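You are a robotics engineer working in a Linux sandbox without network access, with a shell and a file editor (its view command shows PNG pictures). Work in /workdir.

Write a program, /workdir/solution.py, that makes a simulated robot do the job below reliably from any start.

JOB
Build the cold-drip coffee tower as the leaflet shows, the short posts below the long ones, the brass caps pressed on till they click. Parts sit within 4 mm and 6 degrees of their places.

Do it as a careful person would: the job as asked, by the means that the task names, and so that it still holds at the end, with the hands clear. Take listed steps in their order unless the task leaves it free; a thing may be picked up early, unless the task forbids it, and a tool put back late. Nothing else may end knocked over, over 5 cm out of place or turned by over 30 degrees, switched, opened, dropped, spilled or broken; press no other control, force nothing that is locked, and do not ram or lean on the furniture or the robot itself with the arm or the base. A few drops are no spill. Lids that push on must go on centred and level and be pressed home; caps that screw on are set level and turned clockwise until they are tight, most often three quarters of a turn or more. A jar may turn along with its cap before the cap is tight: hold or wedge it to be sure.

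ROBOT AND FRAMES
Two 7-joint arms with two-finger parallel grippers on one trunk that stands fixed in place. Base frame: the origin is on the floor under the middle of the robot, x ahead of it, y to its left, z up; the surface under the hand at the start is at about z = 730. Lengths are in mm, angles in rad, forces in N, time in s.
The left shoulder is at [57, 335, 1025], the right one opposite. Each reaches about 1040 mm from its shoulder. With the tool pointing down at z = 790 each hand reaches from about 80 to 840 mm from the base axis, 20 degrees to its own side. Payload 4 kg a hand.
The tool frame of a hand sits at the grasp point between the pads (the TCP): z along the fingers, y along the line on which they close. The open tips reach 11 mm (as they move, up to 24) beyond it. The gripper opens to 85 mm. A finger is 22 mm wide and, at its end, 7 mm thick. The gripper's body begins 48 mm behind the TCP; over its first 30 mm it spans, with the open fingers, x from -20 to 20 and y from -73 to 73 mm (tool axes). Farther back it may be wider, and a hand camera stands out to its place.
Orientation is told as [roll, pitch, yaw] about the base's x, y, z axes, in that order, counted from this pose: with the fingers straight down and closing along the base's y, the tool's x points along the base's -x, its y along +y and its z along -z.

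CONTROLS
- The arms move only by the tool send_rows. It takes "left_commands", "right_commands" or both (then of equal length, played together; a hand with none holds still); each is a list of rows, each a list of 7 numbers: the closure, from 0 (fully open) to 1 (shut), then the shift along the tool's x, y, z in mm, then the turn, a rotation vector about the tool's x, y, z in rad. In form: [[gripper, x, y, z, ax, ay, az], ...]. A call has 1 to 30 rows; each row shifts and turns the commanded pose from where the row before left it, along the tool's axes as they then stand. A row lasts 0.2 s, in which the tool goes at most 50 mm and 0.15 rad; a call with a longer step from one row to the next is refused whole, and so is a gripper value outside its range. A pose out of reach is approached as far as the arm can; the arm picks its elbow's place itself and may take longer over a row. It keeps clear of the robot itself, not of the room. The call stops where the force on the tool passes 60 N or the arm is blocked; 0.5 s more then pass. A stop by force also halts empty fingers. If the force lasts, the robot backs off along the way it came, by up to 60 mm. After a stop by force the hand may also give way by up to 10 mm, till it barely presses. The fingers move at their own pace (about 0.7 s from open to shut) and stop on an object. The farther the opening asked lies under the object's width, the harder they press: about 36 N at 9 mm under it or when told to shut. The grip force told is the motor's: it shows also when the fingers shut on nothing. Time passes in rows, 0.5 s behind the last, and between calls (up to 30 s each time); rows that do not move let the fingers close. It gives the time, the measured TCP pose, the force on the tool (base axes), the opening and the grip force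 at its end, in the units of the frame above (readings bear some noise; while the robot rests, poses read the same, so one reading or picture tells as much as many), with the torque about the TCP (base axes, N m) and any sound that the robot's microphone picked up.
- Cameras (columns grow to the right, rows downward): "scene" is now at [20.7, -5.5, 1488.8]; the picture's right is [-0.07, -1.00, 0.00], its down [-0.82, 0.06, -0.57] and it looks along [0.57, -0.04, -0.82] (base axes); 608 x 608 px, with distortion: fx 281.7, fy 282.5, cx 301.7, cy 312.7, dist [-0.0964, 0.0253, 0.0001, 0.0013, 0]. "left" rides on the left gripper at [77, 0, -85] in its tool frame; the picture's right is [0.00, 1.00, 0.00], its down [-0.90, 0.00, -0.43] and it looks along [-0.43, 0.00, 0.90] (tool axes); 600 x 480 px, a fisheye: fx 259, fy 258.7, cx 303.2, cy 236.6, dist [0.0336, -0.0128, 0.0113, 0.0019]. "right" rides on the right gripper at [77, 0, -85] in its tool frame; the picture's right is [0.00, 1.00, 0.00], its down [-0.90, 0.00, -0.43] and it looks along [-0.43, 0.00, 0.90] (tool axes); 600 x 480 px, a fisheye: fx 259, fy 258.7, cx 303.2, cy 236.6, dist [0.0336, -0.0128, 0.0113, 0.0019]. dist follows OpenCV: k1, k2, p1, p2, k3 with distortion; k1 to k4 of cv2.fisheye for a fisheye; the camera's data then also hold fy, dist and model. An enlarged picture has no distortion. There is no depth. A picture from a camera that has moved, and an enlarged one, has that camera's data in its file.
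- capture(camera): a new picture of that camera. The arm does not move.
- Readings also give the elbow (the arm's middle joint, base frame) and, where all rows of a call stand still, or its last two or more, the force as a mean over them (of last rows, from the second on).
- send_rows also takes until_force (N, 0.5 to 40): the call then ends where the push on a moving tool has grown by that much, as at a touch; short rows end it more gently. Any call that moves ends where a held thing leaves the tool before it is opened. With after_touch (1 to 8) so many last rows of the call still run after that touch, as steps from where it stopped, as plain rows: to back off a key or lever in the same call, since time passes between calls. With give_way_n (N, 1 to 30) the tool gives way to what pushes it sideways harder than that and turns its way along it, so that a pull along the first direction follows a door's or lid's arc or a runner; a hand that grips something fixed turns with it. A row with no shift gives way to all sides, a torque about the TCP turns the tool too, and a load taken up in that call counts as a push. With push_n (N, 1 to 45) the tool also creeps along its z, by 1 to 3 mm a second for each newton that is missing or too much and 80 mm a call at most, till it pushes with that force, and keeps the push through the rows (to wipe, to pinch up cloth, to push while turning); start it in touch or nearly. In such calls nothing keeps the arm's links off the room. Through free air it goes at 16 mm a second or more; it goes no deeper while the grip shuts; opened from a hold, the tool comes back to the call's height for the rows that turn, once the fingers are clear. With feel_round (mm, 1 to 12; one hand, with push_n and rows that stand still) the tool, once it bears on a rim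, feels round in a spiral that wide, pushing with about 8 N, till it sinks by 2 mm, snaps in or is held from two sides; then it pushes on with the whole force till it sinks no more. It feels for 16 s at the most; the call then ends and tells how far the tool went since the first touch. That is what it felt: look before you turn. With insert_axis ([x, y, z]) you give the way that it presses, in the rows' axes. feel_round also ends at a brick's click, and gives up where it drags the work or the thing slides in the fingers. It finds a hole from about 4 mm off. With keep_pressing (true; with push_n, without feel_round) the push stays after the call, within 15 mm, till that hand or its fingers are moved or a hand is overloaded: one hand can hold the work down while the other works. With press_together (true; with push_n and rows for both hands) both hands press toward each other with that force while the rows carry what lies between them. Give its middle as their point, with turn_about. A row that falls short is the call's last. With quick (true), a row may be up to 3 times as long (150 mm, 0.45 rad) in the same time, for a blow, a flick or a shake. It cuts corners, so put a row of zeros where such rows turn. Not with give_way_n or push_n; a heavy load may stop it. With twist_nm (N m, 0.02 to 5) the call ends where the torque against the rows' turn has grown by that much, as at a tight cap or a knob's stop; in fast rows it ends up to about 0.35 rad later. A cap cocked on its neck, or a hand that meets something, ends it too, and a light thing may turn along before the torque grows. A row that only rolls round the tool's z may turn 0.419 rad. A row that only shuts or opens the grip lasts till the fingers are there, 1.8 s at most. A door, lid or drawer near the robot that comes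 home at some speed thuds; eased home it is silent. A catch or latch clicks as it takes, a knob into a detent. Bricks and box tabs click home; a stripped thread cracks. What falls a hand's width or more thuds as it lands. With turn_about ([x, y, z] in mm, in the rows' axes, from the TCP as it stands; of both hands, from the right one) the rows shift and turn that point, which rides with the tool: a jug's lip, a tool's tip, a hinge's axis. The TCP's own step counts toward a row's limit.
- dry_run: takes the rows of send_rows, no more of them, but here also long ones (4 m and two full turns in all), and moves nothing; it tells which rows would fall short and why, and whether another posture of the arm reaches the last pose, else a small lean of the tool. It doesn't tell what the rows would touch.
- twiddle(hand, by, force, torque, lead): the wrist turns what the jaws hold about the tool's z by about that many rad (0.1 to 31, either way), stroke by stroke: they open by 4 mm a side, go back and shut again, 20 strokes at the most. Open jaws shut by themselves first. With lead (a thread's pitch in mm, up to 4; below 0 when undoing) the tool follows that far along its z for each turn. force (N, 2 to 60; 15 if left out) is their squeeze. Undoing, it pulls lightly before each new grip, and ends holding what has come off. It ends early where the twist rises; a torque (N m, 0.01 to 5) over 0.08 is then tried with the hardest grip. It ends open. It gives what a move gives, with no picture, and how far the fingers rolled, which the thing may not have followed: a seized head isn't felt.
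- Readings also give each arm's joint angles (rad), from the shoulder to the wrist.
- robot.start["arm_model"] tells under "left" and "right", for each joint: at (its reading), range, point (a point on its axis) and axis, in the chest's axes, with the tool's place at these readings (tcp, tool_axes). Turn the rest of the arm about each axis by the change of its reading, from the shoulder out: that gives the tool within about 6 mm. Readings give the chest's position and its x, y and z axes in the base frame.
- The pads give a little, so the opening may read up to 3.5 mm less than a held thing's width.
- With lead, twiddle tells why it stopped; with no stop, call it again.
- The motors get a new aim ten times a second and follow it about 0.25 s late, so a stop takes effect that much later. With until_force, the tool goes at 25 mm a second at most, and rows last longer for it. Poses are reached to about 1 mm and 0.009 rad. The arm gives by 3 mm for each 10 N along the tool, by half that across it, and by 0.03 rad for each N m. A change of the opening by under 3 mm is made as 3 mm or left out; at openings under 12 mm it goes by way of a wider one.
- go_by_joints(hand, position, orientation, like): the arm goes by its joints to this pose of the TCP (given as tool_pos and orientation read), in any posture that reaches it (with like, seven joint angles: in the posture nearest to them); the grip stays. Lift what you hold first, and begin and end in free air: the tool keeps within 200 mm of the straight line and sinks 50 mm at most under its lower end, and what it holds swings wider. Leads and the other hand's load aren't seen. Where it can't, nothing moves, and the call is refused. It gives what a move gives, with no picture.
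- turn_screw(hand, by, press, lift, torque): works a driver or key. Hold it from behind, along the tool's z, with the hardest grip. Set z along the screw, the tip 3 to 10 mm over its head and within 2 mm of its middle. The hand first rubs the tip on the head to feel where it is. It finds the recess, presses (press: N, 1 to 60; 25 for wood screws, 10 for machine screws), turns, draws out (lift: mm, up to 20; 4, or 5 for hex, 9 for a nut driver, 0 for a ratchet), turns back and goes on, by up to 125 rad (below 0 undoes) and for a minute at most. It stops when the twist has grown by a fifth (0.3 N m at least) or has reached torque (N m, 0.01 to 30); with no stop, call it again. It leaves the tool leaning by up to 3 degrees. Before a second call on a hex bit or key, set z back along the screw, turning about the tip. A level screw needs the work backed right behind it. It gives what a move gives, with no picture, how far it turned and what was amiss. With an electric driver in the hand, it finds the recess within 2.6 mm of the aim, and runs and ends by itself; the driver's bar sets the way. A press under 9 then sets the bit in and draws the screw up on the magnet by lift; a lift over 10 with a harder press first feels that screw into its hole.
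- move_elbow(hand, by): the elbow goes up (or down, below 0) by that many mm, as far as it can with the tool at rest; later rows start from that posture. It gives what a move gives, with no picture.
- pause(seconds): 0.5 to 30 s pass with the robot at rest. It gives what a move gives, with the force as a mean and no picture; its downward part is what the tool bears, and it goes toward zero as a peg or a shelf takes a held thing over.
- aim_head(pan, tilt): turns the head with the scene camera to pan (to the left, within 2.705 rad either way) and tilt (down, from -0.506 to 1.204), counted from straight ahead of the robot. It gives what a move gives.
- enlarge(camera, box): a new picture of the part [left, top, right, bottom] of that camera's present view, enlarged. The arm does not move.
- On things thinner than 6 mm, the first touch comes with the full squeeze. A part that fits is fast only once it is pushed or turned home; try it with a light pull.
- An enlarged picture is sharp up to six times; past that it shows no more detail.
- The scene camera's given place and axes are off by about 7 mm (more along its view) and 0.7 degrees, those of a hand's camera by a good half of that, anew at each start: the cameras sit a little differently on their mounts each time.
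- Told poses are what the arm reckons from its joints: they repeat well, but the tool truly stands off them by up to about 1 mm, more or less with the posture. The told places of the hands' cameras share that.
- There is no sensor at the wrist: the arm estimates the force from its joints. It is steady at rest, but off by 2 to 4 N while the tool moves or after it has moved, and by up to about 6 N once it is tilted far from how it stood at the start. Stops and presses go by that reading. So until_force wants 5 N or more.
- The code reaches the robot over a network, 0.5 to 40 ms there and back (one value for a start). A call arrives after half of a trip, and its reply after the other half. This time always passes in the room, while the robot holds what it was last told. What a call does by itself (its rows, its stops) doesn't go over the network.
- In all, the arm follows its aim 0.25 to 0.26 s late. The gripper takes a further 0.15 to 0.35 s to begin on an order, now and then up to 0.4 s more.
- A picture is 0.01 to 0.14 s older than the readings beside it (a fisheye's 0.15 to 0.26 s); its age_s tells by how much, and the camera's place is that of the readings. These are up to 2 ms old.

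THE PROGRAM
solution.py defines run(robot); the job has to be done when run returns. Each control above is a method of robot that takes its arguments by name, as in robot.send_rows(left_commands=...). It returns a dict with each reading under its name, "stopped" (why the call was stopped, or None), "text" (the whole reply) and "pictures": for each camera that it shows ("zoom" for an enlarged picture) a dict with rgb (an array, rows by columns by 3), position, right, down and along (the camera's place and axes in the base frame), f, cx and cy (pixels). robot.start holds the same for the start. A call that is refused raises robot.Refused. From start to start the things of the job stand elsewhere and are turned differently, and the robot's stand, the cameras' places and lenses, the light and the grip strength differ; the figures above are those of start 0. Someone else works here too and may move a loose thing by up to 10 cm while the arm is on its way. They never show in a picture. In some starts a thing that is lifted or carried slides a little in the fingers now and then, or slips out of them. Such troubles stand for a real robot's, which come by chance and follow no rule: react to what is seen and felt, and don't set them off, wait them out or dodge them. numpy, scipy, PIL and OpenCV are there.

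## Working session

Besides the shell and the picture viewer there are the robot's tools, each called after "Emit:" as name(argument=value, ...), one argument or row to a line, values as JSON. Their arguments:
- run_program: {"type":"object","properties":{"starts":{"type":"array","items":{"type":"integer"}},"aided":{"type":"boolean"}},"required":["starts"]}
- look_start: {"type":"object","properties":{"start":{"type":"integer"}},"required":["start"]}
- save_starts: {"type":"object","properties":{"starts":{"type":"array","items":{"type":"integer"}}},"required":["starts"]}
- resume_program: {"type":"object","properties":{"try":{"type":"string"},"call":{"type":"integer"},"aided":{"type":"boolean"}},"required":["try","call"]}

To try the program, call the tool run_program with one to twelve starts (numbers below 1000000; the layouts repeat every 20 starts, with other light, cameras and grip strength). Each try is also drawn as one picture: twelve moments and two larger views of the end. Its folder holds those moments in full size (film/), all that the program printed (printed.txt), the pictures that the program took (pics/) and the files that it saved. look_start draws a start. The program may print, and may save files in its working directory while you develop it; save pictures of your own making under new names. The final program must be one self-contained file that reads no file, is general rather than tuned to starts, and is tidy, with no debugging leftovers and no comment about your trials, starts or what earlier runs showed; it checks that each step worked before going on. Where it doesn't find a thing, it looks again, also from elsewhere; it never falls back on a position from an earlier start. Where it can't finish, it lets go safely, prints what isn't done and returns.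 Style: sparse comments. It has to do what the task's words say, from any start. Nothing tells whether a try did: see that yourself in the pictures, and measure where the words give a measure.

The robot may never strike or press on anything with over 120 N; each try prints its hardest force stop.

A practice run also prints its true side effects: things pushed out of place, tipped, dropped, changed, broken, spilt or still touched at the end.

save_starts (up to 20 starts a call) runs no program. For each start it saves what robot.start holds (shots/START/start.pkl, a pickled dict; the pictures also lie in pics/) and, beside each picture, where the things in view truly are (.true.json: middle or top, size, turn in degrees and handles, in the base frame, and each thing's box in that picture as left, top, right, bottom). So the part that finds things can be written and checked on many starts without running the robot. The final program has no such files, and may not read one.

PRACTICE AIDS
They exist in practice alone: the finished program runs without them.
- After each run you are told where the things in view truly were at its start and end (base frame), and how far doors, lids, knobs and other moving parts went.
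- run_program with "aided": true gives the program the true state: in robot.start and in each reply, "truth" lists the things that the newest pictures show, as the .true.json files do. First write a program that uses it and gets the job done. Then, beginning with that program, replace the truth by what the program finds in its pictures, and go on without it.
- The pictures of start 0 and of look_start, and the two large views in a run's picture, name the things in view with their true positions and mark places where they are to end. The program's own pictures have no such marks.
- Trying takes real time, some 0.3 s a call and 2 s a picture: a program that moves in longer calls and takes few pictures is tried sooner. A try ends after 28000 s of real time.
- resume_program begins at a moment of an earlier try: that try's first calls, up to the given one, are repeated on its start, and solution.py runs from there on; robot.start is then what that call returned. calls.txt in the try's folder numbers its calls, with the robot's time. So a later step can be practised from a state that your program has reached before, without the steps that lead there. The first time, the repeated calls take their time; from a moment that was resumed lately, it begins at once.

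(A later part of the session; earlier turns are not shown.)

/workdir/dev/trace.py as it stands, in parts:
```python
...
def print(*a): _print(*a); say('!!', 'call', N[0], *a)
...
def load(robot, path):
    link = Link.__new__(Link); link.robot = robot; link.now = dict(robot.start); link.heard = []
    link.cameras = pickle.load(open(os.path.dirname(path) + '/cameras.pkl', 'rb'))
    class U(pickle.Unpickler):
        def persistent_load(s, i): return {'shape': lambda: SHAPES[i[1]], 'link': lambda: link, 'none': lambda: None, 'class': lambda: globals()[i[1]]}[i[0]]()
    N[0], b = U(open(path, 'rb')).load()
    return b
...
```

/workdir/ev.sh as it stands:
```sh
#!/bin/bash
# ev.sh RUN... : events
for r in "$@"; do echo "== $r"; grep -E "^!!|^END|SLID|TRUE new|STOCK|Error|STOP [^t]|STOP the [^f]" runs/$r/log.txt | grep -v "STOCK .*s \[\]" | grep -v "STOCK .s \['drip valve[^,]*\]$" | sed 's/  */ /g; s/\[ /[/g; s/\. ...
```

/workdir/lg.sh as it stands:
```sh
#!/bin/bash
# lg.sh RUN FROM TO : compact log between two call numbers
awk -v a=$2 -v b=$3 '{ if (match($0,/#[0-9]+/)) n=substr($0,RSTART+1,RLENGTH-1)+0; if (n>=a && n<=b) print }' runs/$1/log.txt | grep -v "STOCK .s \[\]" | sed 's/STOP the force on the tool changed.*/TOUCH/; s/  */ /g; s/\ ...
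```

```bash
cd /workdir && cat src/1_geometry.py | sed -n 1,113p; cat dev/trace.py | head -120
```

```text
"""Builds the cold-drip coffee tower. Lengths are in mm, angles in rad, forces in N."""
import heapq
import re
import time
from contextlib import suppress
from dataclasses import dataclass, field, replace
from functools import cache, partial
from itertools import product

import cv2
import numpy as np
from scipy.optimize import least_squares
from scipy.spatial.transform import Rotation

UP = np.array([0.0, 0.0, 1.0])
FINGERS_DOWN = np.diag([-1.0, 1.0, -1.0])
TABLE_Z = 730.0
THIRD = 2 * np.pi / 3


class Trouble(Exception):
    """A step did not work."""


class Refusal(Trouble):
    """The robot would not take a call."""


class Cornered(Trouble):
    """No hand can get at a part."""


# ---------------------------------------------------------------- geometry

def unit(v):
    return v / np.maximum(np.linalg.norm(v, axis=-1, keepdims=True), 1e-9)


def turn(axis, angle):
    """Rotation matrices about coordinate axis 0, 1 or 2."""
    angle = np.asarray(angle, float)
    i, j = (axis + 1) % 3, (axis + 2) % 3
    m = np.zeros(angle.shape + (3, 3))
    m[..., axis, axis] = 1
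    m[..., i, i] = m[..., j, j] = np.cos(angle)
    m[..., j, i] = np.sin(angle)
    m[..., i, j] = -np.sin(angle)
    return m


def pose(place=(0, 0, 0), axes=np.eye(3)):
    place, axes = np.asarray(place, float), np.asarray(axes, float)
    m = np.zeros(np.broadcast_shapes(place.shape[:-1], axes.shape[:-2]) + (4, 4))
    m[..., :3, :3], m[..., :3, 3], m[..., 3, 3] = axes, place, 1
    return m


def spun(angle):
    return pose(axes=turn(2, angle))


def shifted(frame, by):
    return pose(by) @ frame


def raised(frame, height):
    return shifted(frame, np.multiply.outer(height, UP))


def nudge(step):
    """The pose for three shifts and a rotation vector."""
    return pose(step[:3], Rotation.from_rotvec(step[3:6]).as_matrix())


def inverse(frame):
    return np.linalg.inv(frame)


def carry(frame, points):
    return points @ np.swapaxes(frame[..., :3, :3], -1, -2) + frame[..., None, :3, 3]


def rotation_between(a, b):
    return Rotation.from_matrix(a[:3, :3].T @ b[:3, :3]).as_rotvec()


def yaw_of(frame):
    return np.arctan2(frame[1, 0], frame[0, 0])


def turned_like(frame, other):
    """Of the three poses of a plate that look alike, the one nearest to another."""
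    return frame @ spun(THIRD * np.round(yaw_of(inverse(frame) @ other) / THIRD))


def tilt_of(frame):
    return np.arccos(np.clip(frame[..., 2, 2], -1, 1))


def is_lying(frame):
    return abs(frame[2, 2]) < 0.95


def apart(a, b):
    """Level distance of two poses."""
    return np.linalg.norm(a[:2, 3] - b[:2, 3])


def leaning(heading, lean, spin=np.pi):
    """Tool axes with the fingers leaning toward heading; a spin of pi has the camera on top."""
    return turn(2, heading) @ turn(1, -np.asarray(lean)) @ FINGERS_DOWN @ turn(2, spin)




# ================= development harness
import pickle, sys, traceback, os
np.set_printoptions(precision=1, suppress=True, linewidth=200)
cv2.setNumThreads(1)
SPENT = {}; T0 = time.time()
LOG = open('log.txt', 'w'); N = [0]; WORLD = []; TRUTH = [[]]; B = [None]; QUIET = [0]
def say(*a): _print(*a, file=LOG, flush=True)
_print = print
def print(*a): _print(*a); say('!!', 'call', N[0], *a)
def watch(truth):
    things = truth['things'] if isinstance(truth, dict) else truth
    TRUTH[0] = things
    held = [a for a in B[0].arms if a.load] if B[0] else []
    for o in things:
        c = np.array(o['centre'], float)
        if any(a.load.shape.name == o['name'] and np.linalg.norm(a.tool[:3, 3] - c) < 110 for a in held): continue
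        d = [np.linalg.norm(c - w) for n, w in WORLD if n == o['name']]
        if not d or min(d) > 3:
            WORLD.append((o['name'], c))
            if d and N[0] > 15: say('    TRUE new place #%d' % N[0], o['name'], c, 'tilt', o.get('tilt'), 'from nearest %.0f' % min(d))
def true_error(shape, frame):
    m = Part(shape, frame).middle; os_ = [o for o in TRUTH[0] if o['name'] == shape.name]
    if not os_: return ''
    o = min(os_, key=lambda o: np.linalg.norm(m - o['centre']))
    return 'ERR %s tilt %s/%.0f' % (m - o['centre'], o.get('tilt'), np.degrees(np.arccos(np.clip(frame[2, 2], -1, 1))))
_call = Link.call
def call(self, control, **k):
    t0 = time.time()
    try: r = _call(self, control, **k)
    except Refusal as e:
        say('!! REFUSED', N[0], e, str(k)[:400], 'q', self.now.get(k.get('hand', 'left') + '_joint angles')); raise
    N[0] += 1; SPENT[control] = SPENT.get(control, 0) + np.array([1, time.time() - t0])
    if r.get('truth') and control in ('capture', 'enlarge'):
        try: watch(r['truth'])
        except Exception as e: say('watch failed', e, str(r['truth'])[:300])
    extra = [l for l in r['text'].split('\n') if 'heard' in l]
    if control in ('send_rows', 'go_by_joints'):
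        h = k.get('hand') or ('left' if 'left_commands' in k else 'right')
        rows = k.get(h + '_commands'); opts = {a: b for a, b in k.items() if a not in ('hand', 'position', 'orientation', 'like', 'insert_axis') and 'commands' not in a}
        say('  #%d t%.0f' % (N[0], r['clock']), h[0], ('rows%d %s %s' % (len(rows), np.sum(rows, 0)[1:4].round(1), list(opts.values()) or '')) if rows else 'joints',
            'at', np.array(r[h + '_tool_pos']), 'F', np.array(r[h + '_ft_force']).round(), 'gap', r[h + '_finger_gap'], 'g%.0f' % r[h + '_grasp_force'], ('STOP ' + r['stopped'].split('): ')[-1][:70]) if r['stopped'] else '', extra or '')
    elif extra: say('  #%d' % N[0], control, extra)
    return r
Link.call = call
def keep(v, room, **more):
    v.n = N[0]; p = dict(v.picture); p['rgb'] = cv2.imencode('.jpg', np.uint8(p['rgb']), [cv2.IMWRITE_JPEG_QUALITY, 90])[1]
    with open('views.pkl', 'ab') as f:
        pickle.dump(dict(n=N[0], pic=p, balls=np.float32(v.balls), parts=[(q.shape.name, q.frame) for q in room.standing()], truth=TRUTH[0], **more), f)
    return v
_look = Arm.look
def look(self, *a, **k):
    v = _look(self, *a, **k)
    return keep(v, self.room, arm=self.name, fix=self.fix, tool=v.tool, gap=self.gap, load=self.load and self.load.shape.name, hold=self.hold)
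Arm.look = look
_scene_view = Surveyor.scene_view
def scene_view(self):
    v = keep(_scene_view(self), self.room, arm='scene', fix=self.scene_fix, tool=None, gap=0, load=None, hold=None); say('  SCENE', v.n); return v
Surveyor.scene_view = scene_view
_take_stock = Room.take_stock
def take_stock(self, view, **k):
    before = [(p.frame, p.lost) for p in self.parts]; t = time.time(); _take_stock(self, view, **k)
    say('  STOCK %.0fs' % (time.time() - t), [p.shape.name + (' LOST' if p.lost else ' %s%s' % (p.middle.round(), ' lying' * int(is_lying(p.frame))))
                                            for p, (f, l) in zip(self.parts, before) if p.lost or (p.frame is not f and (f is not None or N[0] > 60))])
Room.take_stock = take_stock
def note(view, shape, frame, f, fit, tag='fit'):
    say('    ' + tag, getattr(view, 'n', 0), shape.name, f[:3, 3], 'moved', f[:3, 3] - frame[:3, 3], 'rot', np.degrees(frame[:3, :3] @ rotation_between(frame, f)), fit if isinstance(fit, str) else '%.2f' % fit, true_error(shape, f))
    with open('fits.pkl', 'ab') as g: pickle.dump(([getattr(view, 'n', 0)], shape.name, frame, f, fit), g)
FITS = []
_rate = rate
def rate(*a):
    r = _rate(*a); FITS.append(r); return r
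_refine = refine
def refine(shape, frame, view, *a, **k):
    f, fit = _refine(shape, frame, view, *a, **k)
    if not QUIET[0]: note(view[0], shape, frame, f, fit)
    return f, fit
def quiet(fn):
    def g(part, view, *a, **k):
        QUIET[0] += 1; f, fit = fn(part, view, *a, **k); QUIET[0] -= 1
        if not QUIET[0]: note(view, part.shape, part.frame, f, fit, fn.__name__)
        return f, fit
    return g
settle, locate = quiet(settle), quiet(locate)
_pin_down = pin_down
def pin_down(part, views, others, obstacles):
    t = time.time(); QUIET[0] += 1; f, fit = _pin_down(part, views, others, obstacles); QUIET[0] -= 1
    note(views[0], part.shape, part.frame, f, fit, '!! PIN %s %.0fs' % ([v.n for v in views], time.time() - t))
    with open('pins.pkl', 'ab') as g:
        pickle.dump(dict(ns=[v.n for v in views], name=part.shape.name, frame=part.frame, found=f, fit=fit, truth=TRUTH[0],
                         others=[(q.shape.name, q.frame) for q in others], boxes=obstacles.boxes, cylinders=obstacles.cylinders), g)
    return f, fit
_check_hold = Builder.check_hold
def check_hold(self, arm, view):
    before = view.tool @ arm.hold; QUIET[0] += 1; FITS.clear(); r = _check_hold(self, arm, view); QUIET[0] -= 1
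    note(view, arm.load.shape, before, view.tool @ arm.hold, ' '.join('%.2f' % f for f in FITS), 'SLID' if r else 'hold'); return r
Builder.check_hold = check_hold
_set_down = Builder.set_down
def set_down(self, arm, seat):
    p = arm.load; _set_down(self, arm, seat); say('  SEATED', p.shape.name, 'left %.1f' % ((arm.tool @ arm.hold)[2, 3] - p.frame[2, 3]), 'off nominal', (p.frame - seat.frame)[:2, 3])
Builder.set_down = set_down
_calibrate = calibrate
def calibrate(*a):
    r = _calibrate(*a); say('CAL', r[0][:3], np.degrees(r[0][3:]), 'err %.2f' % r[2], len(a[0]), [(p.shape.name, f[:2, 3], round(float(np.degrees(yaw_of(f))), 1)) for p, f in r[1].items()]); return r
_plan_move = plan_move
def plan_move(arms, part, *a, **k):
    t = time.time(); p = _plan_move(arms, part, *a, **k); T = part.frame @ p.on_part
    say('PLAN', part.shape.name, part.frame[:3, 3].round(), p.arm.name, 'cost %.1f w%d lean %d head %d' % (p.cost, p.grip.width, round(np.degrees(np.arccos(-p.on_part[2, 2]))), np.degrees(np.arctan2(T[1, 2], T[0, 2]))), '' if p.seat.takers else 'SPARE %s tilt %.0f' % (p.seat.frame[:2, 3].round(), np.degrees(tilt_of(p.seat.frame))), '%.0fs' % (time.time() - t))
    return p
SHAPES = {s.name: s for s in (BASE, SHELF, SHORT_POST, LONG_POST, CARAFE, CYLINDER, FLASK, FILTER, VALVE, STOPPER, CAP)}
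def save(b, name):
    class P(pickle.Pickler):
        def persistent_id(s, o):
            if isinstance(o, Shape): return ('shape', o.name)
            if o is b.link: return ('link', 0)
            if isinstance(o, View) or (isinstance(o, dict) and 'rgb' in o): return ('none', 0)
            if isinstance(o, type) and globals().get(o.__name__) is o and o.__module__ == Part.__module__: return ('class', o.__name__)
    with open('state_%s.pkl' % name, 'wb') as f: P(f).dump((N[0], b))
    say('STATE', name, 'call', N[0], 'real %.0f' % (time.time() - T0))
```

```bash
cd /workdir && ./ev.sh 028_start94 | cut -c1-200; ./ev.sh 028_start75 | grep -v "TRUE new" | cut -c1-200
```

```text
== 028_start94
 TRUE new place #78 glass carafe [640 5 793] tilt 0 from nearest 254
 TRUE new place #105 short post [704 4 814] tilt 0 from nearest 253
 TRUE new place #129 short post [608 60 814] tilt 0 from nearest 111
 TRUE new place #153 short post [609 -51 814] tilt 0 from nearest 110
 TRUE new place #177 round shelf [640 5 856] tilt 0 from nearest 240
 TRUE new place #201 glass cylinder [641 5 895] tilt 0 from nearest 226
 TRUE new place #225 coffee filter [642 4 909] tilt 0 from nearest 287
 TRUE new place #250 long post [705 5 946] tilt 0 from nearest 240
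 TRUE new place #274 long post [609 59 946] tilt 0 from nearest 110
 TRUE new place #298 long post [609 -51 946] tilt 0 from nearest 110
 TRUE new place #322 round shelf [641 5 1008] tilt 0 from nearest 152
 TRUE new place #382 brass cap [609 59 1028] tilt 0 from nearest 406
!! call 421 Trouble: the fingers did not close on the drip valve.
 TRUE new place #425 water flask [704 -405 811] tilt 0 from nearest 5
 TRUE new place #470 drip valve [641 4 1006] tilt 0 from nearest 445
 TRUE new place #474 water flask [703 -416 811] tilt 0 from nearest 11
!! call 474 Trouble: the water flask is not where it was.
 STOCK 2s ['water flask [705 -416 811]']
 TRUE new place #510 water flask [642 5 1073] tilt 0 from nearest 486
 TRUE new place #534 flask stopper [643 5 1135] tilt 0 from nearest 566
!! call 534 The tower is built.
END real 2368 clock 1127.8 
== 028_start75
 STOCK 30s ['brass cap LOST']
 STOCK 6s ['brass cap LOST']
 STOCK 2s ['brass cap LOST']
 STOCK 4s ['brass cap [733 368 739] lying']
 SLID 323 round shelf [686.6 -37.1 1041.9] moved [-0.8 -8 -10.1] rot [0.1 0.2 -0.8] 0.14 0.21 0.57 0.61 ERR [-3.4 -2.1 -2.1] tilt 4/0
!! call 383 Trouble: the round shelf stuck on the way to its seat.
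!! REFUSED 479 go_by_joints was refused: it found no way there; nothing moved 
 #507 t952 l rows8 [-20.5 -0 -56.4] at [507.2 410.4 817.7] F [0 -1 0] gap 0.0 g34 STOP the held thing left the tool; the commanded pose is now the mea
!! call 509 Trouble: the brass cap slipped out of the fingers.
 STOCK 3s ['brass cap [538 368 739] lying']
!! REFUSED 646 go_by_joints was refused: it found no way there; nothing moved 
!! call 682 The tower is built.
END real 2733 clock 1369.2 
```

```bash
cd /workdir && ./lg.sh 028_start94 405 480 200
```

```text
 #405 l rows1 [0 0 0] at [608.5 -50.2 1058.3] F [-3 0 0] gap 0.0 g34 
 #406 l rows18 [-42.8 0.9 8.9] [40] at [609.1 -51.2 1056.7] F [-3 2 1] gap 0.0 g34 TOUCH
 #407 l rows1 [0 0 0] at [609 -51.4 1056.6] F [-2 2 1] gap 0.0 g34 
 #408 l rows2 [6.2 0.1 -7.9] at [605.1 -47 1062.7] F [-3 0 -3] gap 0.0 g35 
 #409 l rows6 [0 0 -60] at [564.9 -7.4 1084.4] F [-2 -1 -1] gap 0.0 g36 
STATE 14 call 409 real 1864
PLAN drip valve [648 -372 730] right cost 1.4 w52 lean 25 head -45 2s
 #410 l joints at [734.8 262.7 1192.2] F [-1 0 -1] gap 0.0 g36 
 #411 l joints at [701.7 458.9 1305.6] F [-1 0 -2] gap 0.0 g35 
 #412 r joints at [619.6 -343.6 857.5] F [1 1 1] gap 26.0 g0 
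 #413 r rows1 [0 0 0] at [619.6 -343.6 857.5] F [1 1 1] gap 63.9 g0 
 locate 414 drip valve [639.5 -366.6 730 ] moved [-8 4.9 0 ] rot [0 0 0] 0.81 ERR [0.5 0.4 -6 ] tilt 0/0
 #415 r rows4 [-8.2 2.2 51.2] at [627.5 -354.3 807.8] F [1 1 1] gap 63.9 g0 
 settle 416 drip valve [638.7 -367.5 730 ] moved [-0.8 -0.9 0 ] rot [0 0 0] 0.57 ERR [-0.3 -0.5 -6 ] tilt 0/0
 #417 r rows5 [0.1 1.2 25 ] [8] at [634.4 -363.1 785.5] F [1 2 1] gap 64.4 g0 
 #418 r rows1 [0 0 0] at [634.3 -361.4 788.7] F [-3 3 6] gap 58.5 g41 
 #420 r rows1 [0 0 0] at [634.5 -361 788.5] F [1 2 1] gap 64.4 g0 
 #421 r rows4 [0 0 -60] at [615.3 -345.5 839.8] F [1 1 1] gap 64.4 g0 
!! call 421 Trouble: the fingers did not close on the drip valve.
STATE 14_1 call 421 real 1899
 #423 r joints at [713.7 -296.5 1305.9] F [0 5 1] gap 64.4 g0 
 TRUE new place #425 water flask [704 -405 811] tilt 0 from nearest 5
 SCENE 431
 #432 r joints at [615.1 -367.6 871.6] F [1 2 1] gap 64.4 g0 
 #433 r rows1 [0 0 0] at [615.1 -367.6 871.5] F [1 2 0] gap 85.2 g0 
 #435 r joints at [713.6 -296 1306.3] F [-1 4 1] gap 85.2 g0 
 #436 l joints at [776.4 67.2 1238.2] F [-2 0 -1] gap 0.0 g35 
 #437 l joints at [561.5 -323.8 1169.3] F [-3 1 -1] gap 0.0 g36 
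 #438 l joints at [583.1 -272.3 804 ] F [-3 -1 0] gap 0.0 g36 
 #439 l rows1 [0 0 0] at [584.3 -272.6 804.2] F [-3 -1 -1] gap 85.2 g0 
 #441 l joints at [543.8 -313.2 803 ] F [-2 0 -1] gap 85.2 g0 
 #442 l rows1 [0 0 0] at [544 -313.1 803.6] F [-2 0 -1] gap 85.2 g0 
 !! PIN [434, 440, 443] 22s 434 drip valve [640.4 -366.6 736.5] moved [1.7 1 6.5] rot [0 0 0] 0.81 ERR [0.4 -0.6 0.5] tilt 0/0
PLAN drip valve [640 -367 736] right cost 1.5 w52 lean 25 head -45 3s
 #444 l joints at [757 -190 1079] F [-3 -1 -2] gap 85.2 g0 
 #445 l joints at [804.4 166 1272.6] F [-1 0 -2] gap 85.2 g0 
 #446 l joints at [702.9 457.8 1305 ] F [-1 0 0] gap 85.2 g0 
 #447 r joints at [612.4 -338.1 863.9] F [0 1 0] gap 85.2 g0 
 #448 r rows1 [0 0 0] at [612.4 -338.1 863.9] F [0 1 0] gap 64.4 g0 
 locate 449 drip valve [640.2 -366.1 736.5] moved [-0.2 0.4 0 ] rot [0 0 0] 0.94 ERR [0.2 -0.1 0.5] tilt 0/0
 #450 r rows4 [-0.4 -0.2 54.8] at [628.5 -354.6 814.4] F [1 1 1] gap 64.4 g0 
 settle 451 drip valve [640.2 -366.4 736.5] moved [0.1 -0.3 0 ] rot [0 0 0] 0.91 ERR [0.2 -0.4 0.5] tilt 0/0
 #452 r rows5 [0.2 0.2 25.1] [8] at [635.6 -362.3 791.2] F [0 1 1] gap 64.4 g0 
 #453 r rows1 [0 0 0] at [635.6 -362 791.7] F [0 0 0] gap 50.3 g43 
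 settle 454 drip valve [640.7 -367.2 736.5] moved [0.5 -0.8 0 ] rot [-0.4 -0.5 0 ] 0.80 ERR [0.5 0 0.5] tilt 0/1
 #455 r rows8 [25.4 0 -54.4] at [635.9 -362.1 851.8] F [0 1 -1] gap 50.3 g43 
 hold 456 drip valve [640.7 -367.2 796.5] moved [0 0 0] rot [0 0 0] 0.86 0.87 0.88 0.88 ERR [1.4 -0.1 0.5] tilt 0/1
 #457 r joints at [548 -87.1 1087.8] F [1 1 -2] gap 50.3 g44 
 #458 r joints at [548.7 -18.2 1098.4] F [-1 2 -2] gap 50.3 g43 
 #459 r joints at [589.1 -1.1 1090.7] F [-2 1 0] gap 50.3 g43 
 hold 460 drip valve [592 3.6 1036.1] moved [0 0 0] rot [0 0 0] 0.89 0.89 0.82 0.80 ERR [0 0.6 1.1] tilt 1/0
 settle 460 round shelf [641.6 4.7 1002 ] moved [-0.6 0.2 0 ] rot [0 0 0] 0.82 ERR [0.6 -0.3 0 ] tilt 0/0
 #461 r rows4 [23.1 42.8 10.5] at [638.3 -0.3 1090.7] F [0 1 -1] gap 50.3 g44 
 #462 r joints at [638.8 -0.2 1077.3] F [-1 2 -2] gap 50.3 g43 
 hold 463 drip valve [642 4.4 1021.9] moved [0 0 0] rot [0 0 0] 0.90 0.90 0.82 0.78 ERR [-0.1 0.3 0.9] tilt 1/0
 #464 r joints at [638 -0.1 1073.4] F [-1 2 -2] gap 50.3 g43 
 #465 r rows11 [-17.2 -0.1 38.3] [12] at [638.8 0 1037.9] F [0 2 8] gap 50.3 g44 
 #466 r rows1 [2.8 0.5 -6.3] at [638.6 0.1 1038 ] F [0 2 0] gap 50.3 g43 
 hold 467 drip valve [642.1 4.8 983 ] moved [0 0 0] rot [0 0 0] 0.90 0.90 0.80 0.79 ERR [0 0.6 1 ] tilt 0/1
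 #468 r rows1 [0 0 0] at [638.8 0 1037.9] F [0 2 0] gap 63.9 g0 
 SEATED drip valve left 0.9 off nominal [0.4 0.5]
 #469 r rows7 [0 0 -60] at [626 -22.4 1092.6] F [0 2 0] gap 63.9 g0 
 TRUE new place #470 drip valve [641 4 1006] tilt 0 from nearest 445
 fit 470 drip valve [641.5 4 982 ] moved [-0.1 -0.6 0 ] rot [0 0 0] 0.98 ERR [0.5 0 0 ] tilt 0/0
STATE 15 call 470 real 2132
PLAN water flask [735 -419 730] right cost 1.9 w71 lean 60 head -45 3s
 #471 r joints at [819.6 -104.1 1165 ] F [-2 5 2] gap 63.9 g0 
 #472 r joints at [681.7 -366.3 829.9] F [1 4 4] gap 64.4 g1 
 #473 r rows1 [0 0 0] at [682.4 -366.9 828.8] F [1 3 2] gap 85.2 g0 
 TRUE new place #474 water flask [703 -416 811] tilt 0 from nearest 11
 locate 474 water flask [719 -431.6 730 ] moved [-16 -12.6 0 ] rot [0 0 0] 0.17 ERR [16 -15.6 -26 ] tilt 0/0
!! call 474 Trouble: the water flask is not where it was.
STATE 15_1 call 474 real 2165
 #476 r joints at [826 -200.2 1088.6] F [-1 5 2] gap 85.2 g0 
 #477 r joints at [714.1 -296.4 1305.7] F [-1 5 1] gap 85.2 g0 
 SCENE 485
 STOCK 2s ['water flask [705 -416 811]']
PLAN water flask [705 -416 756] right cost 3.3 w71 lean 70 head -45 1s
```

```bash
cd /workdir && ./lg.sh 028_start75 308 420 200
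```

```text
 TRUE new place #308 long post [653 -45 946] tilt 0 from nearest 111
 fit 308 long post [653.6 -45.9 862 ] moved [-0.7 -0.5 0 ] rot [0 0 0] 0.94 ERR [0.6 -0.9 0 ] tilt 0/0
STATE 10 call 308 real 1312
PLAN round shelf [719 -206 730] right cost 5.4 w68 lean 18 head 65 4s
 #309 l joints at [634.3 99.8 1194.9] F [1 -1 0] gap 34.0 g0 
 #310 l joints at [701.8 459.2 1306.2] F [1 -2 1] gap 34.0 g0 
 #311 r joints at [659.7 -211.7 826.4] F [0 -1 0] gap 26.3 g0 
 #312 r rows1 [0 0 0] at [659.9 -211.7 826.7] F [0 -1 0] gap 84.7 g0 
 locate 313 round shelf [718.9 -205.6 730 ] moved [-0.1 0.4 0 ] rot [0 0 -0.1] 0.96 ERR [-1.1 -0.6 0 ] tilt 0/0
 #314 r rows4 [0.3 -0.3 55.1] at [667 -195.1 773.5] F [0 -1 1] gap 84.7 g0 
 settle 315 round shelf [718.9 -205.8 730 ] moved [0 -0.2 0 ] rot [0 0 0] 0.95 ERR [-1.1 -0.8 0 ] tilt 0/0
 #316 r rows5 [-0.2 0.1 24.9] [8] at [669.8 -188.1 749.7] F [1 1 0] gap 84.7 g0 
 #317 r rows1 [0 0 0] at [670.2 -188.4 751.5] F [1 0 2] gap 68.8 g42 
 settle 318 round shelf [717 -206.7 730 ] moved [-1.9 -0.9 0 ] rot [-0.1 -0.2 -1.1] 0.93 ERR [-1 0.3 0 ] tilt 0/0
 #319 r rows8 [18.5 0 -57.1] at [670.4 -188.9 810.1] F [0 -1 -2] gap 68.8 g42 
 hold 320 round shelf [716.9 -207.1 788.3] moved [0 0 0] rot [0 0 0] 0.92 0.92 0.91 0.91 ERR [-1.1 -0.2 0.3] tilt 0/0
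 #321 r joints at [703.8 -136.2 1093.4] F [-1 0 -2] gap 65.5 g42 
 #322 r joints at [637.4 -32.1 1073.8] F [0 -1 -2] gap 65.5 g42 
 SLID 323 round shelf [686.6 -37.1 1041.9] moved [-0.8 -8 -10.1] rot [0.1 0.2 -0.8] 0.14 0.21 0.57 0.61 ERR [-3.4 -2.1 -2.1] tilt 4/0
 #324 r joints at [638.4 -25.1 1083.2] F [-1 -1 -2] gap 65.5 g42 
 hold 325 round shelf [687.2 -29.1 1051.3] moved [0 0 0] rot [0 0 0] 0.48 0.53 0.50 0.59 ERR [-2.7 -2.2 -2.7] tilt 4/0
 settle 325 long post [655.4 66.1 862 ] moved [-1.2 1 0 ] rot [0 0 0] 0.71 ERR [-1.6 0.1 0 ] tilt 0/0
 #326 r rows3 [37.6 -1.3 12 ] at [637.3 13.7 1082.8] F [-1 -1 -2] gap 65.5 g41 
 #327 r joints at [636.7 13.9 1069.9] F [0 -1 -1] gap 65.5 g42 
 hold 328 round shelf [685.7 10 1037.8] moved [0 0 0] rot [0 0 0] 0.50 0.54 0.56 0.60 ERR [-3.3 -2 -2.2] tilt 3/0
 #329 r joints at [636.9 14.2 1065.8] F [-1 -1 -1] gap 65.5 g42 
 #330 r rows10 [-11.6 -0.2 36.2] [12] at [637.8 14.5 1057.2] F [0 -1 0] gap 65.5 g42 TOUCH
 #331 r rows1 [0 0 0] at [636.9 14.1 1057.8] F [0 0 -1] gap 65.5 g42 
 hold 332 round shelf [686.1 9.9 1025.8] moved [0 0 0] rot [0 0 0] 0.50 0.50 0.53 0.58 ERR [-2.9 -2.1 -2.2] tilt 4/0
 #333 r rows2 [4.4 0.3 -13.5] at [637 14 1069.9] F [1 0 -3] gap 65.5 g42 
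 #334 r joints at [636.8 16.4 1065.7] F [0 0 -2] gap 65.5 g42 
 #335 r rows10 [-11.6 -0.2 36.2] [12] at [637.3 16.5 1057.5] F [0 0 0] gap 65.5 g42 TOUCH
 #336 r rows1 [0 0 0] at [637.2 16.4 1057.5] F [0 0 0] gap 65.5 g41 
 hold 337 round shelf [686.7 12.3 1026 ] moved [0 0 0] rot [0 0 0] 0.50 0.50 0.53 0.58 ERR [-3.4 -2.7 -2 ] tilt 3/0
 #338 r rows2 [4.3 0.2 -13.3] at [636.9 15.9 1070.8] F [0 1 -2] gap 65.5 g42 
 #339 r joints at [637.3 12.8 1065.4] F [0 1 -2] gap 65.5 g41 
 #340 r rows10 [-11.6 -0.2 36.2] [12] at [637 12.4 1057.6] F [-2 0 0] gap 65.5 g42 TOUCH
 #341 r rows1 [0 0 0] at [637.1 12.5 1057.7] F [-2 0 1] gap 65.5 g42 
 hold 342 round shelf [686.3 8.3 1025.9] moved [0 0 0] rot [0 0 0] 0.50 0.50 0.53 0.53 ERR [-2.8 -2.7 -2.1] tilt 3/0
 #343 r rows2 [4.4 0.3 -13.4] at [636.8 11.9 1070.4] F [0 0 -3] gap 65.5 g42 
 #344 r joints at [634.6 14.4 1066 ] F [0 0 -2] gap 65.5 g42 
 #345 r rows10 [-11.6 -0.2 36.2] [12] at [635.3 14.4 1057.3] F [0 -1 0] gap 65.5 g42 TOUCH
 #346 r rows1 [0 0 0] at [635 13.7 1057.8] F [0 0 0] gap 65.5 g42 
 hold 347 round shelf [684.4 9.8 1026.2] moved [0 0 0] rot [0 0 0] 0.51 0.51 0.52 0.56 ERR [-2.6 -2.2 -1.8] tilt 3/0
 #348 r rows2 [4.2 0.3 -13.2] at [634.7 14 1070.6] F [0 -1 -4] gap 65.5 g42 
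 #349 r joints at [639.3 14.3 1065.2] F [-1 0 -3] gap 65.5 g42 
 #350 r rows10 [-11.6 -0.2 36.2] [12] at [641.5 14.8 1057.3] F [0 -1 -2] gap 65.5 g42 TOUCH
 #351 r rows1 [0 0 0] at [641.3 14.8 1057.4] F [0 -1 -2] gap 65.5 g41 
 hold 352 round shelf [691.9 11.1 1027.8] moved [0 0 0] rot [0 0 0] 0.49 0.52 0.56 0.61 ERR [-3.4 -2 -2.2] tilt 1/3
 #353 r rows2 [3.8 0.7 -11.6] at [641.6 14.7 1069.2] F [1 -1 -2] gap 65.5 g42 
 #354 r joints at [637.1 18.7 1065.4] F [1 -2 -2] gap 65.5 g42 
 #355 r rows10 [-11.6 -0.2 36.2] [12] at [638.9 19.2 1058.3] F [1 -1 -1] gap 65.5 g42 TOUCH
 #356 r rows1 [0 0 0] at [639 19.2 1058 ] F [1 -1 -1] gap 65.5 g42 
 hold 357 round shelf [689.2 15.4 1029.1] moved [-0.3 0 0.8] rot [0 0 0] 0.47 0.52 0.55 0.54 ERR [-3 -2.7 -2 ] tilt 1/2
 #358 r rows2 [3.4 0.5 -10.4] at [639.2 19.1 1068.6] F [0 -1 -2] gap 65.5 g41 
 #359 r joints at [637.5 10.4 1064.4] F [0 0 -1] gap 65.5 g41 
 #360 r rows10 [-11.6 -0.2 36.2] [12] at [639.5 11 1057.2] F [-1 0 0] gap 65.5 g42 TOUCH
 #361 r rows1 [0 0 0] at [639.4 10.9 1057.3] F [-1 0 0] gap 65.5 g41 
 hold 362 round shelf [689.4 7.2 1028.8] moved [0 0 0] rot [0 0 0] 0.51 0.50 0.57 0.55 ERR [-2.9 -2.9 -1.2] tilt 0/3
 #363 r rows2 [3.5 0.6 -10.6] at [639.1 10.5 1067.9] F [-2 -1 -2] gap 65.5 g41 
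 #364 r joints at [635 16.6 1064.6] F [0 0 -2] gap 65.5 g41 
 #365 r rows10 [-11.6 -0.2 36.2] [12] at [635.1 16.9 1057.6] F [0 0 -1] gap 65.5 g41 TOUCH
 #366 r rows1 [0 0 0] at [634.5 17 1057.8] F [1 0 -1] gap 65.5 g41 
 hold 367 round shelf [683.4 12.9 1026.8] moved [0 0 0] rot [0 0 0] 0.49 0.48 0.57 0.56 ERR [-3.6 -2.1 -2.2] tilt 3/0
 #368 r rows2 [4.1 0.2 -12.6] at [634.5 16.6 1069.5] F [0 1 -3] gap 65.5 g42 
 #369 r joints at [639.9 16.8 1064.7] F [0 1 -1] gap 65.5 g42 
 #370 r rows10 [-11.6 -0.2 36.2] [12] at [642.1 17.6 1057.3] F [-1 1 1] gap 65.5 g42 TOUCH
 #371 r rows1 [0 0 0] at [642.2 17.6 1057.3] F [-1 1 0] gap 65.5 g42 
 hold 372 round shelf [692.5 13.4 1028.5] moved [0 0 0] rot [0 0 0] 0.50 0.49 0.57 0.59 ERR [-2.8 -2.7 -1.5] tilt 0/3
 #373 r rows2 [3.6 0.6 -10.9] at [642.3 17.6 1068.4] F [0 1 -1] gap 65.5 g41 
 #374 r joints at [634.5 12.1 1065 ] F [0 1 -2] gap 65.5 g42 
 #375 r rows10 [-11.6 -0.2 36.2] [12] at [636.5 12.4 1056.9] F [-1 1 0] gap 65.5 g42 TOUCH
 #376 r rows1 [0 0 0] at [636.3 12.4 1057 ] F [-1 1 0] gap 65.5 g42 
 hold 377 round shelf [686.9 8.2 1028.1] moved [0 0 0] rot [0 0 0] 0.51 0.50 0.57 0.57 ERR [-3.4 -2.9 -1.9] tilt 0/3
 #378 r rows2 [3.7 0.7 -11.3] at [637.1 12 1068 ] F [-1 1 -2] gap 65.5 g41 
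 #379 r joints at [639.8 11.7 1064.8] F [0 -1 -2] gap 65.5 g41 
 #380 r rows10 [-11.6 -0.2 36.2] [12] at [642.6 12.1 1057 ] F [-2 0 0] gap 65.5 g42 TOUCH
 #381 r rows1 [0 0 0] at [642.7 11.9 1057.1] F [-1 0 -1] gap 65.5 g42 
 hold 382 round shelf [693 8.1 1028.4] moved [0 0 0] rot [0 0 0] 0.49 0.47 0.59 0.58 ERR [-3.3 -2.9 -1.6] tilt 0/3
 #383 r rows2 [3.6 0.6 -11.1] at [642 12.3 1068.4] F [-2 0 -3] gap 65.5 g42 
!! call 383 Trouble: the round shelf stuck on the way to its seat.
STATE 10_1 call 383 real 1587
 #385 r joints at [662.6 -116.4 1091.7] F [0 1 -1] gap 65.5 g42 
 #386 r joints at [728.6 -157.5 957 ] F [0 -1 -2] gap 65.5 g42 
 #387 r joints at [695.1 -148.2 817 ] F [0 2 -1] gap 65.5 g42 
 hold 388 round shelf [739 -171 786.9] moved [0.8 1.1 1.2] rot [0.1 0 -0.6] 0.48 0.45 0.59 0.58 ERR [-3 0 -0.1] tilt 3/0
 #389 r rows3 [-38.8 -5 -11.1] at [674.5 -183.3 816.2] F [0 0 -2] gap 65.5 g42 
 #390 r joints at [674.6 -183.4 802 ] F [-1 0 -1] gap 65.5 g42 
 hold 391 round shelf [718.4 -206 772 ] moved [0 0 0] rot [0 0 0] 0.61 0.60 0.62 0.70 ERR [-3.6 -1 0 ] tilt 3/0
 #392 r joints at [674.8 -183.2 797.9] F [-1 -1 0] gap 65.5 g42 
 #393 r rows12 [-13.3 -0.2 41.9] [12] at [677.1 -182.9 759 ] F [-3 -1 6] gap 65.5 g42 
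 #394 r rows1 [2.6 1.6 -4.7] at [677 -182.8 758.9] F [-1 0 -2] gap 65.5 g41 
 hold 395 round shelf [722.1 -205.7 730.8] moved [0 0 0] rot [0 0 0] 0.70 0.70 0.72 0.71 ERR [-3.1 -0.6 -1.2] tilt 1/2
 #396 r rows1 [0 0 0] at [677.5 -182.7 759.5] F [-1 0 -1] gap 85.1 g0 
 SEATED round shelf left 1.4 off nominal [0 0]
 #397 r rows6 [0 0 -60] at [667.4 -199.6 815.5] F [1 -2 -1] gap 85.1 g0 
 #398 r joints at [713.8 -296.3 1306.2] F [2 -1 0] gap 85.1 g0 
 TRUE new place #400 round shelf [726 -205 736] tilt 0 from nearest 6
 SCENE 406
 #407 l joints at [601 28.5 1055.8] F [1 -1 1] gap 34.0 g0 
 #408 l joints at [560.2 75.2 909.2] F [1 -2 2] gap 34.0 g0 
 locate 409 tower base [687.8 9.1 730 ] moved [0.2 -0.1 0 ] rot [0 0 -0.6] 0.90 ERR [0.8 -0.9 41 ] tilt 0/0
PLAN round shelf [719 -206 730] right cost 6.9 w68 lean 12 head 35 5s
 #410 l joints at [578.8 -27.6 1080.7] F [1 -1 -1] gap 34.0 g0 
 #411 l joints at [702 458.2 1305.4] F [0 -1 2] gap 34.0 g0 
 #412 r joints at [672.9 -175.7 828.1] F [0 -2 2] gap 85.1 g0 
 #413 r rows1 [0 0 0] at [673 -175.6 828.1] F [-1 -2 2] gap 85.1 g0 
 locate 414 round shelf [724.7 -205.4 730 ] moved [5.8 0.3 0 ] rot [0 0 -2.9] 0.97 ERR [-1.3 -0.4 0 ] tilt 0/0
 #415 r rows4 [7.4 2.3 56.6] at [690.6 -166.4 774.4] F [0 -1 2] gap 85.1 g0 
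 settle 416 round shelf [724.5 -205.5 730 ] moved [-0.2 0 0 ] rot [0 0 -0.1] 0.95 ERR [-1.5 -0.5 0 ] tilt 0/0
 #417 r rows5 [-0.1 -0.1 25 ] [8] at [694.9 -163.6 749.7] F [-1 -1 2] gap 85.1 g0 
 #418 r rows1 [0 0 0] at [694.8 -164.2 750.5] F [-1 -1 3] gap 68.8 g42 
 settle 419 round shelf [722.7 -205.7 730 ] moved [-1.8 -0.2 0 ] rot [-0.2 -0.1 -0.9] 0.91 ERR [-1.3 0.3 0 ] tilt 0/0
 #420 r rows8 [12.5 0 -58.7] at [695.3 -164.2 809.6] F [-2 -1 -2] gap 68.8 g42 
 hold 421 round shelf [722.8 -205.7 788.3] moved [0 0 0] rot [0 0 0] 0.93 0.94 0.94 0.93 ERR [-1.2 -0.7 -0.7] tilt 0/0
```

```bash
cd /workdir && sed -n '1,/^class Room/p' src/5_finding.py; grep -n "STOCK\|SCENE\|CAL" runs/028_start94/log.txt | head; cat t4.py
```

```text
# ---------------------------------------------------------------- finding things on the table

PLAN_STEP = 4.0
PLAN = np.stack(np.meshgrid(np.arange(180, 1400, PLAN_STEP), np.arange(-800, 800, PLAN_STEP), TABLE_Z,
                            indexing='ij'), -1)[:, :, 0]


def above(value, limit, softness):
    return 0.5 + 0.5 * np.tanh((value - limit) / softness)


def materials(view):
    """How much each pixel looks like each material, judged against the table's blue."""
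    colours = log_colours(cv2.GaussianBlur(np.float32(view.picture['rgb']), (0, 0), 1.2))
    pixels = view.project(PLAN)
    seen = sample(colours, pixels)[view.shows(pixels)]
    seen = seen[seen[:, 2] > np.percentile(seen[:, 2], 30)]
    blue = seen[:, 1] - seen[:, 0]
    red, blue, light = np.moveaxis(colours - np.median(seen[blue > np.percentile(blue, 80)], 0), -1, 0)
    warm, yellow = above(red, 0.25, 0.05), above(-blue, 1.05 * red, 0.07)
    brass = above(-blue, 0.62, 0.08) * above(-blue, 1.5 * red, 0.1)
    table = above(blue - red, -0.17, 0.05)
    size = int(0.12 * view.picture['f']) | 1
    around = cv2.blur(table * blue, (size, size)) / (cv2.blur(table, (size, size)) + 1e-3)
    return {'table': table, 'dark': warm * (1 - yellow), 'pale': warm * yellow * (1 - brass), 'brass': brass,
            'white': (1 - table) * (1 - warm) * above(light, 0.1, 0.1),
            'glass': above(around - blue, 0.025, 0.025) * above(blue - red, -0.26, 0.04)}


def largest_patch(mask, opening):
    mask = cv2.morphologyEx(mask.astype(np.uint8), cv2.MORPH_OPEN, np.ones((opening, opening), np.uint8))
    count, labels, stats, _ = cv2.connectedComponentsWithStats(mask)
    if count < 2:
        return np.zeros((0, 2), np.float32)
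    return np.float32(PLAN[labels == 1 + stats[1:, cv2.CC_STAT_AREA].argmax()][:, :2])


def on_plan(view, image):
    pixels = view.project(PLAN)
    return sample(np.float32(image), pixels) * view.shows(pixels)


def find_table(view):
    """The middle of the table's top as a pose, and its half sizes."""
    patch = largest_patch(cv2.blur(on_plan(view, materials(view)['table']), (3, 3)) > 0.5, 3)
    if len(patch) * PLAN_STEP ** 2 < 1e5:
        raise Trouble('the table is not in sight')
    yaw = (np.radians(cv2.minAreaRect(patch)[2]) + np.pi / 4) % (np.pi / 2) - np.pi / 4
    local = patch @ turn(2, yaw)[:2, :2]
    low, high = np.percentile(local, [0.2, 99.8], axis=0)
    low[0] = np.percentile(local[(local[:, 1] < low[1] + 60) | (local[:, 1] > high[1] - 60), 0], 0.5)
    return spun(yaw) @ pose([*(low + high) / 2, TABLE_Z]), (high - low) / 2 + PLAN_STEP / 2


def within(frame, half, points, margin=0.0):
    return (np.abs(carry(inverse(frame), points)[..., :2]) < half[:2] + margin).all(-1)


def find_leaflet(view, table):
    """A box round the standing leaflet, or None."""
    white = cv2.morphologyEx(on_plan(view, materials(view)['white']), cv2.MORPH_CLOSE, np.ones((9, 9))) > 0.4
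    patch = largest_patch(white & within(*table, PLAN, -10), 3)
    if len(patch) * PLAN_STEP ** 2 < 6000:
        return None
    corners = cv2.convexHull(patch)[:, 0]
    sides = np.roll(corners, -1, 0) - corners
    sides = unit(sides[np.abs(sides[:, 1]) > 2 * np.abs(sides[:, 0])])
    axes = [turn(2, np.arctan(-x / y)) for x, y in sides]
    front = min(axes, key=lambda a: (patch @ a[:2, 0]).mean() - (patch @ a[:2, 0]).min())
    local = patch @ front[:2, :2]
    foot = local[:, 0].min()
    left, right = np.percentile(local[local[:, 0] < foot + 80, 1], [100, 0])
    return pose(front @ [foot + 95, (left + right) / 2, TABLE_Z], front), np.array([103, (left - right) / 2 + 10, 320])


RACK_SLOTS = [(shape, np.array([x, y, 14.0]))
              for shape, x in ((LONG_POST, 30), (SHORT_POST, -30)) for y in (-60, 0, 60)]
RACK_HALF, BLOCK_HALF = np.array([55, 85, 14.0]), np.array([70, 32, 38.0])
BLOCK_HOLE, FLASK_RISE, VALVE_RISE = 37.0, 26.0, 6.0
FULL_TURN = np.arange(0, 2 * np.pi, np.pi / 10)


class Finder:
    """Looks for shapes in one view; what has been found is blanked out for later searches."""
    STEP = 2.5

    def __init__(self, view, table, leaflet):
        self.view, self.found = view, []
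        self.maps, self.edges = materials(view), edge_field(view, 0.9, 1.2)
        self.wood = self.maps['pale'] + self.maps['brass']
        x, y = (np.arange(-half, half, self.STEP) for half in table[1])
        self.grid = np.stack(np.meshgrid(x, y, 0, indexing='ij'), -1)[:, :, 0]
        self.table = table[0]
        self.places = carry(self.table, self.grid.reshape(-1, 3))
        if leaflet:
            frame, (deep, wide, high) = leaflet
            wedge = [(x, y, z) for y in np.linspace(10 - wide, wide - 10, 9)
                     for x, z in ((8 - deep, 0), (0, high), (deep - 8, 0))]
            self.blank(carry(frame, np.array(wedge)), self.maps)

    def blank(self, points, materials_):
        shadow = cv2.convexHull(np.int32(np.clip(self.view.project(points), -5000, 5000)))
        for name in materials_:
            cv2.fillConvexPoly(self.maps[name], shadow, 0)

    def claim(self, part):
        self.found.append(part)
        covered = [name for name in self.maps if (name == 'glass') == (part.shape.material == 'glass')]
        for radius, low, high in part.shape.hull:
            rims = np.vstack([circle(radius + 1, z, 8)[0] for z in (low, high)])
            self.blank(carry(part.frame, rims), covered)

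    def read(self, image, points):
        pixels = self.view.project(points.reshape(-1, 3))
        values = [sample(image, some[None])[0] for some in np.array_split(pixels, len(pixels) // 30000 + 1)]
        return (np.concatenate(values) * self.view.shows(pixels)).reshape(points.shape[:-1])

    def nearby(self, material, points, reach):
        """The share of a material round each point."""
        size = 2 * int(reach * self.view.scale(points.mean(0))) + 1
        return self.read(cv2.blur(self.maps[material], (size, size)), points)

    def scores(self, shape, rest, places):
        """Fit of colour and outline for a shape that rests so at each of the places."""
        scores, probes = np.zeros(len(places)), carry(rest, shape.balls()[:, :3])
        some = np.flatnonzero(self.nearby(shape.material, places + probes.mean(0), shape.radius) > 0.08)
        for other in self.found:
            if not is_lying(other.frame):
                room = other.shape.radius + min(shape.radius, 23) - 5
                some = some[(np.linalg.norm(places[some, :2] - other.frame[:2, 3], axis=1) > room)
                            | (np.abs(places[some, 2] - other.middle[2]) > other.shape.height / 2 + 30)]
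        if not len(some):
            return scores
        colour = self.read(self.maps[shape.material], places[some, None] + probes[::1 + len(probes) // 50]).mean(1)
        some, colour = some[colour > 0.25], colour[colour > 0.25]
        tiles = np.round(places[some, :2] / 70) @ [1, 1000]
        for tile in np.unique(tiles):
            frames, tint = shifted(rest, places[some[tiles == tile]]), colour[tiles == tile]
            points, tangents = outline(shape, frames[tint.argmax()], self.view, spacing=10)
            if len(points) >= 8:
                scores[some[tiles == tile]] = match(self.view, self.edges, frames, points, tangents) * np.sqrt(tint)
        return scores

    def best(self, shape, rests, places, false_spots=()):
        """The best score and pose among all these resting poses and places; spots that have misled count less."""
        found, trust = [(0.0, None)], np.ones(len(places))
        for spot in false_spots:
            trust[np.linalg.norm(places[:, :2] - spot[:2], axis=1) < 12] *= 0.55
        for rest in rests if len(places) else ():
            scores = self.scores(shape, rest, places) * trust
            found.append((scores.max(), shifted(rest, places[scores.argmax()])))
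        return max(found, key=lambda f: f[0])

    def denies(self, part, others):
        """Whether the part's place is in plain sight and the part is not there."""
        clear, whole = (len(outline(part.shape, part.frame, self.view, some)[0]) for some in (others, ()))
        framed = self.view.shows(self.view.project(carry(part.frame, part.shape.balls()[:, :3])), 10).all()
        past_fingers = in_sight(self.view.eye, part.middle[None], self.view.balls)[0]
        if not framed or not past_fingers or clear < max(0.7 * whole, 8):
            return False
        middle = part.middle * [1, 1, 0]
        score, _ = self.best(part.shape, [shifted(part.frame, -middle)], middle + level_grid(7.5, 2.5))
        return score < 0.8 * part.shape.telling

    def rack(self, slots):
        """The best score and pose of the rack, going by the posts in these slots."""
        maps = {shape: np.float32(self.scores(shape, pose(slot * UP), self.places)).reshape(self.grid.shape[:2])
                for shape, slot in dict(slots).items()}
        found = []
        for yaw in np.arange(0, 2 * np.pi, 0.03):
            total = sum(cv2.warpAffine(maps[shape], np.c_[np.eye(2), -(turn(2, yaw) @ slot)[1::-1] / self.STEP],
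                                       self.grid.shape[1::-1]) for shape, slot in slots)
            place = self.grid.reshape(-1, 3)[total.argmax()]
            found.append((total.max() / len(slots), self.table @ pose(place, turn(2, yaw))))
        return max(found, key=lambda f: f[0])

    def block(self, flask):
        """The pose of the block that the flask stands in; the flask is at its +x end."""
        frames = pose([*flask.frame[:2, 3], TABLE_Z]) @ spun(np.arange(0, 2 * np.pi, 0.03)) @ pose([-BLOCK_HOLE, 0, 0])
        long, wide, high = BLOCK_HALF
        sides = [(x, y, high) for x in np.arange(-long, 10, 5) for y in (-wide, wide)]
        end = [(-long, y, high) for y in np.arange(-wide, wide, 5)]
        points, tangents = np.array(sides + end), np.array([(1, 0, 0)] * len(sides) + [(0, 1, 0)] * len(end))
        wood = self.read(self.wood, carry(frames, np.vstack([points * [0.9, 0.8, z] for z in (0.2, 1)]))).mean(1)
        return frames[(wood + 0.5 * match(self.view, self.edges, frames, points, tangents)).argmax()]


class Room:
3:  SCENE 10
4:  STOCK 49s []
22:CAL [ 4.5 -2.5  7.7] [ 0.2 -0.1 -0. ] err 0.11 12 [('tower base', array([641.1,   4.1]), 0.1), ('round shelf', array([ 723.3, -186.9]), 31.3), ('round shelf', array([695.6, 242.8]), 3.9)]
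24:  SCENE 36
28:CAL [ 2.7 -1.   0.8] [0.  0.1 0.3] err 0.09 3 [('tower base', array([641.1,   4.1]), 0.1), ('round shelf', array([ 723.3, -186.9]), 31.3), ('round shelf', array([695.6, 242.8]), 3.9)]
29:  STOCK 31s []
47:CAL [-3.6  3.6 -1.5] [-0.1 -0.4  0.2] err 0.07 12 [('tower base', array([640.3,   4.7]), -0.1), ('round shelf', array([ 721.6, -186.5]), 31.0), ('round shelf', array([695.4, 243.3]), 3.6)]
489:  SCENE 431
490:  STOCK 1s []
543:  SCENE 485
from viz import *
import time,sys
ims=[];cv2.setNumThreads(1)
for s in map(int,sys.argv[1:]):
    log=pickle.load(open(f'runs/007_start{s}/log.pkl','rb'))
    R=Room();R.furnish(View(log[0],np.zeros(6)));t=time.time()
    v=View(stitch(log[1:]),np.zeros(6));R.take_stock(v);tr=truth(s);t1=time.time()-t
    b=[p for p in tr if p.shape is BASE][0];off=b.frame[:3,3]-R.base.frame[:3,3]
    out=[]
    for p in tr:
        c=[q for q in R.standing() if q.shape is p.shape]
        if not c: out.append(p.shape.name+' missing');continue
        q=min(c,key=lambda q:np.linalg.norm(q.middle+off-p.middle));d=np.linalg.norm(q.middle+off-p.middle)
        dy=(np.degrees(yaw_of(q.frame)-yaw_of(p.frame))+60)%120-60 if p.shape in(BASE,SHELF) else np.degrees(np.arccos(np.clip(p.frame[:3,2]@q.frame[:3,2],-1,1)))
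        if d>12 or abs(dy)>4: out.append('%s d%d a%d'%(p.shape.name,d,dy))
    out.append('valve z%d'%[p for p in R.parts if p.shape is VALVE][0].frame[2,3]);fr=[p.frame for p in R.parts];t=time.time();R.take_stock(v)
    print(s,len(R.standing()),out,'again',[p.shape.name for p,f in zip(R.parts,fr) if p.frame is not f or p.lost],round(t1),round(time.time()-t))
    im=np.array(draw(v,R.standing(),stretch=True))
    for F,h,z in((R.block,BLOCK_HALF,38),(R.rack,RACK_HALF,14)):
        cv2.polylines(im,[v.project(carry(F,np.array([[1,1,1],[1,-1,1],[-1,-1,1],[-1,1,1]])*[*h[:2],z])).astype(np.int32)],True,(255,255,0),2)
    ims.append(Image.fromarray(im).crop((0,150,1676,900)))
```

```bash
cd /workdir && python3 - <<'E'
import json,glob
for k in range(20):
    T={}
    for f in glob.glob('shots/%d/pics/*.true.json'%k):
        d=json.load(open(f)); th=d['things'] if isinstance(d,dict) else d
        for o in th: T[o['name']]=o
    print(k,[(n,T[n].get('centre')) for n in T if any(w in n for w in('flask','valve','block','stand','holder')) and 'stopper' not in n])
E
```

```text
0 [('drip valve', [506.0, -307.0, 754.0]), ('water flask', [687.0, -415.0, 811.0])]
1 [('drip valve', [541.0, -418.0, 754.0]), ('water flask', [717.0, -417.0, 811.0])]
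2 [('drip valve', [572.0, -483.0, 754.0]), ('water flask', [688.0, -412.0, 811.0])]
3 [('drip valve', [516.0, -391.0, 754.0]), ('water flask', [683.0, -371.0, 811.0])]
4 [('drip valve', [658.0, -440.0, 760.0]), ('water flask', [731.0, -451.0, 811.0])]
5 [('drip valve', [453.0, -415.0, 760.0]), ('water flask', [526.0, -405.0, 811.0])]
6 [('drip valve', [617.0, -401.0, 754.0]), ('water flask', [858.0, -338.0, 811.0])]
7 [('drip valve', [599.0, -403.0, 760.0]), ('water flask', [673.0, -400.0, 811.0])]
8 [('drip valve', [546.0, -410.0, 760.0]), ('water flask', [615.0, -384.0, 811.0])]
9 [('drip valve', [651.0, -450.0, 760.0]), ('water flask', [725.0, -452.0, 811.0])]
10 [('drip valve', [446.0, -367.0, 754.0]), ('water flask', [637.0, -465.0, 811.0])]
11 [('drip valve', [689.0, -395.0, 760.0]), ('water flask', [763.0, -401.0, 811.0])]
12 [('drip valve', [735.0, -376.0, 754.0]), ('water flask', [636.0, -369.0, 811.0])]
13 [('drip valve', [530.0, -372.0, 754.0]), ('water flask', [781.0, -412.0, 811.0])]
14 [('drip valve', [639.0, -367.0, 760.0]), ('water flask', [705.0, -400.0, 811.0])]
15 [('drip valve', [735.0, -441.0, 754.0]), ('water flask', [737.0, -365.0, 811.0])]
16 [('drip valve', [583.0, -390.0, 760.0]), ('water flask', [654.0, -368.0, 811.0])]
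17 [('drip valve', [462.0, -405.0, 760.0]), ('water flask', [536.0, -402.0, 811.0])]
18 [('drip valve', [483.0, -493.0, 754.0]), ('water flask', [643.0, -475.0, 811.0])]
19 [('drip valve', [582.0, -379.0, 760.0]), ('water flask', [656.0, -380.0, 811.0])]
```

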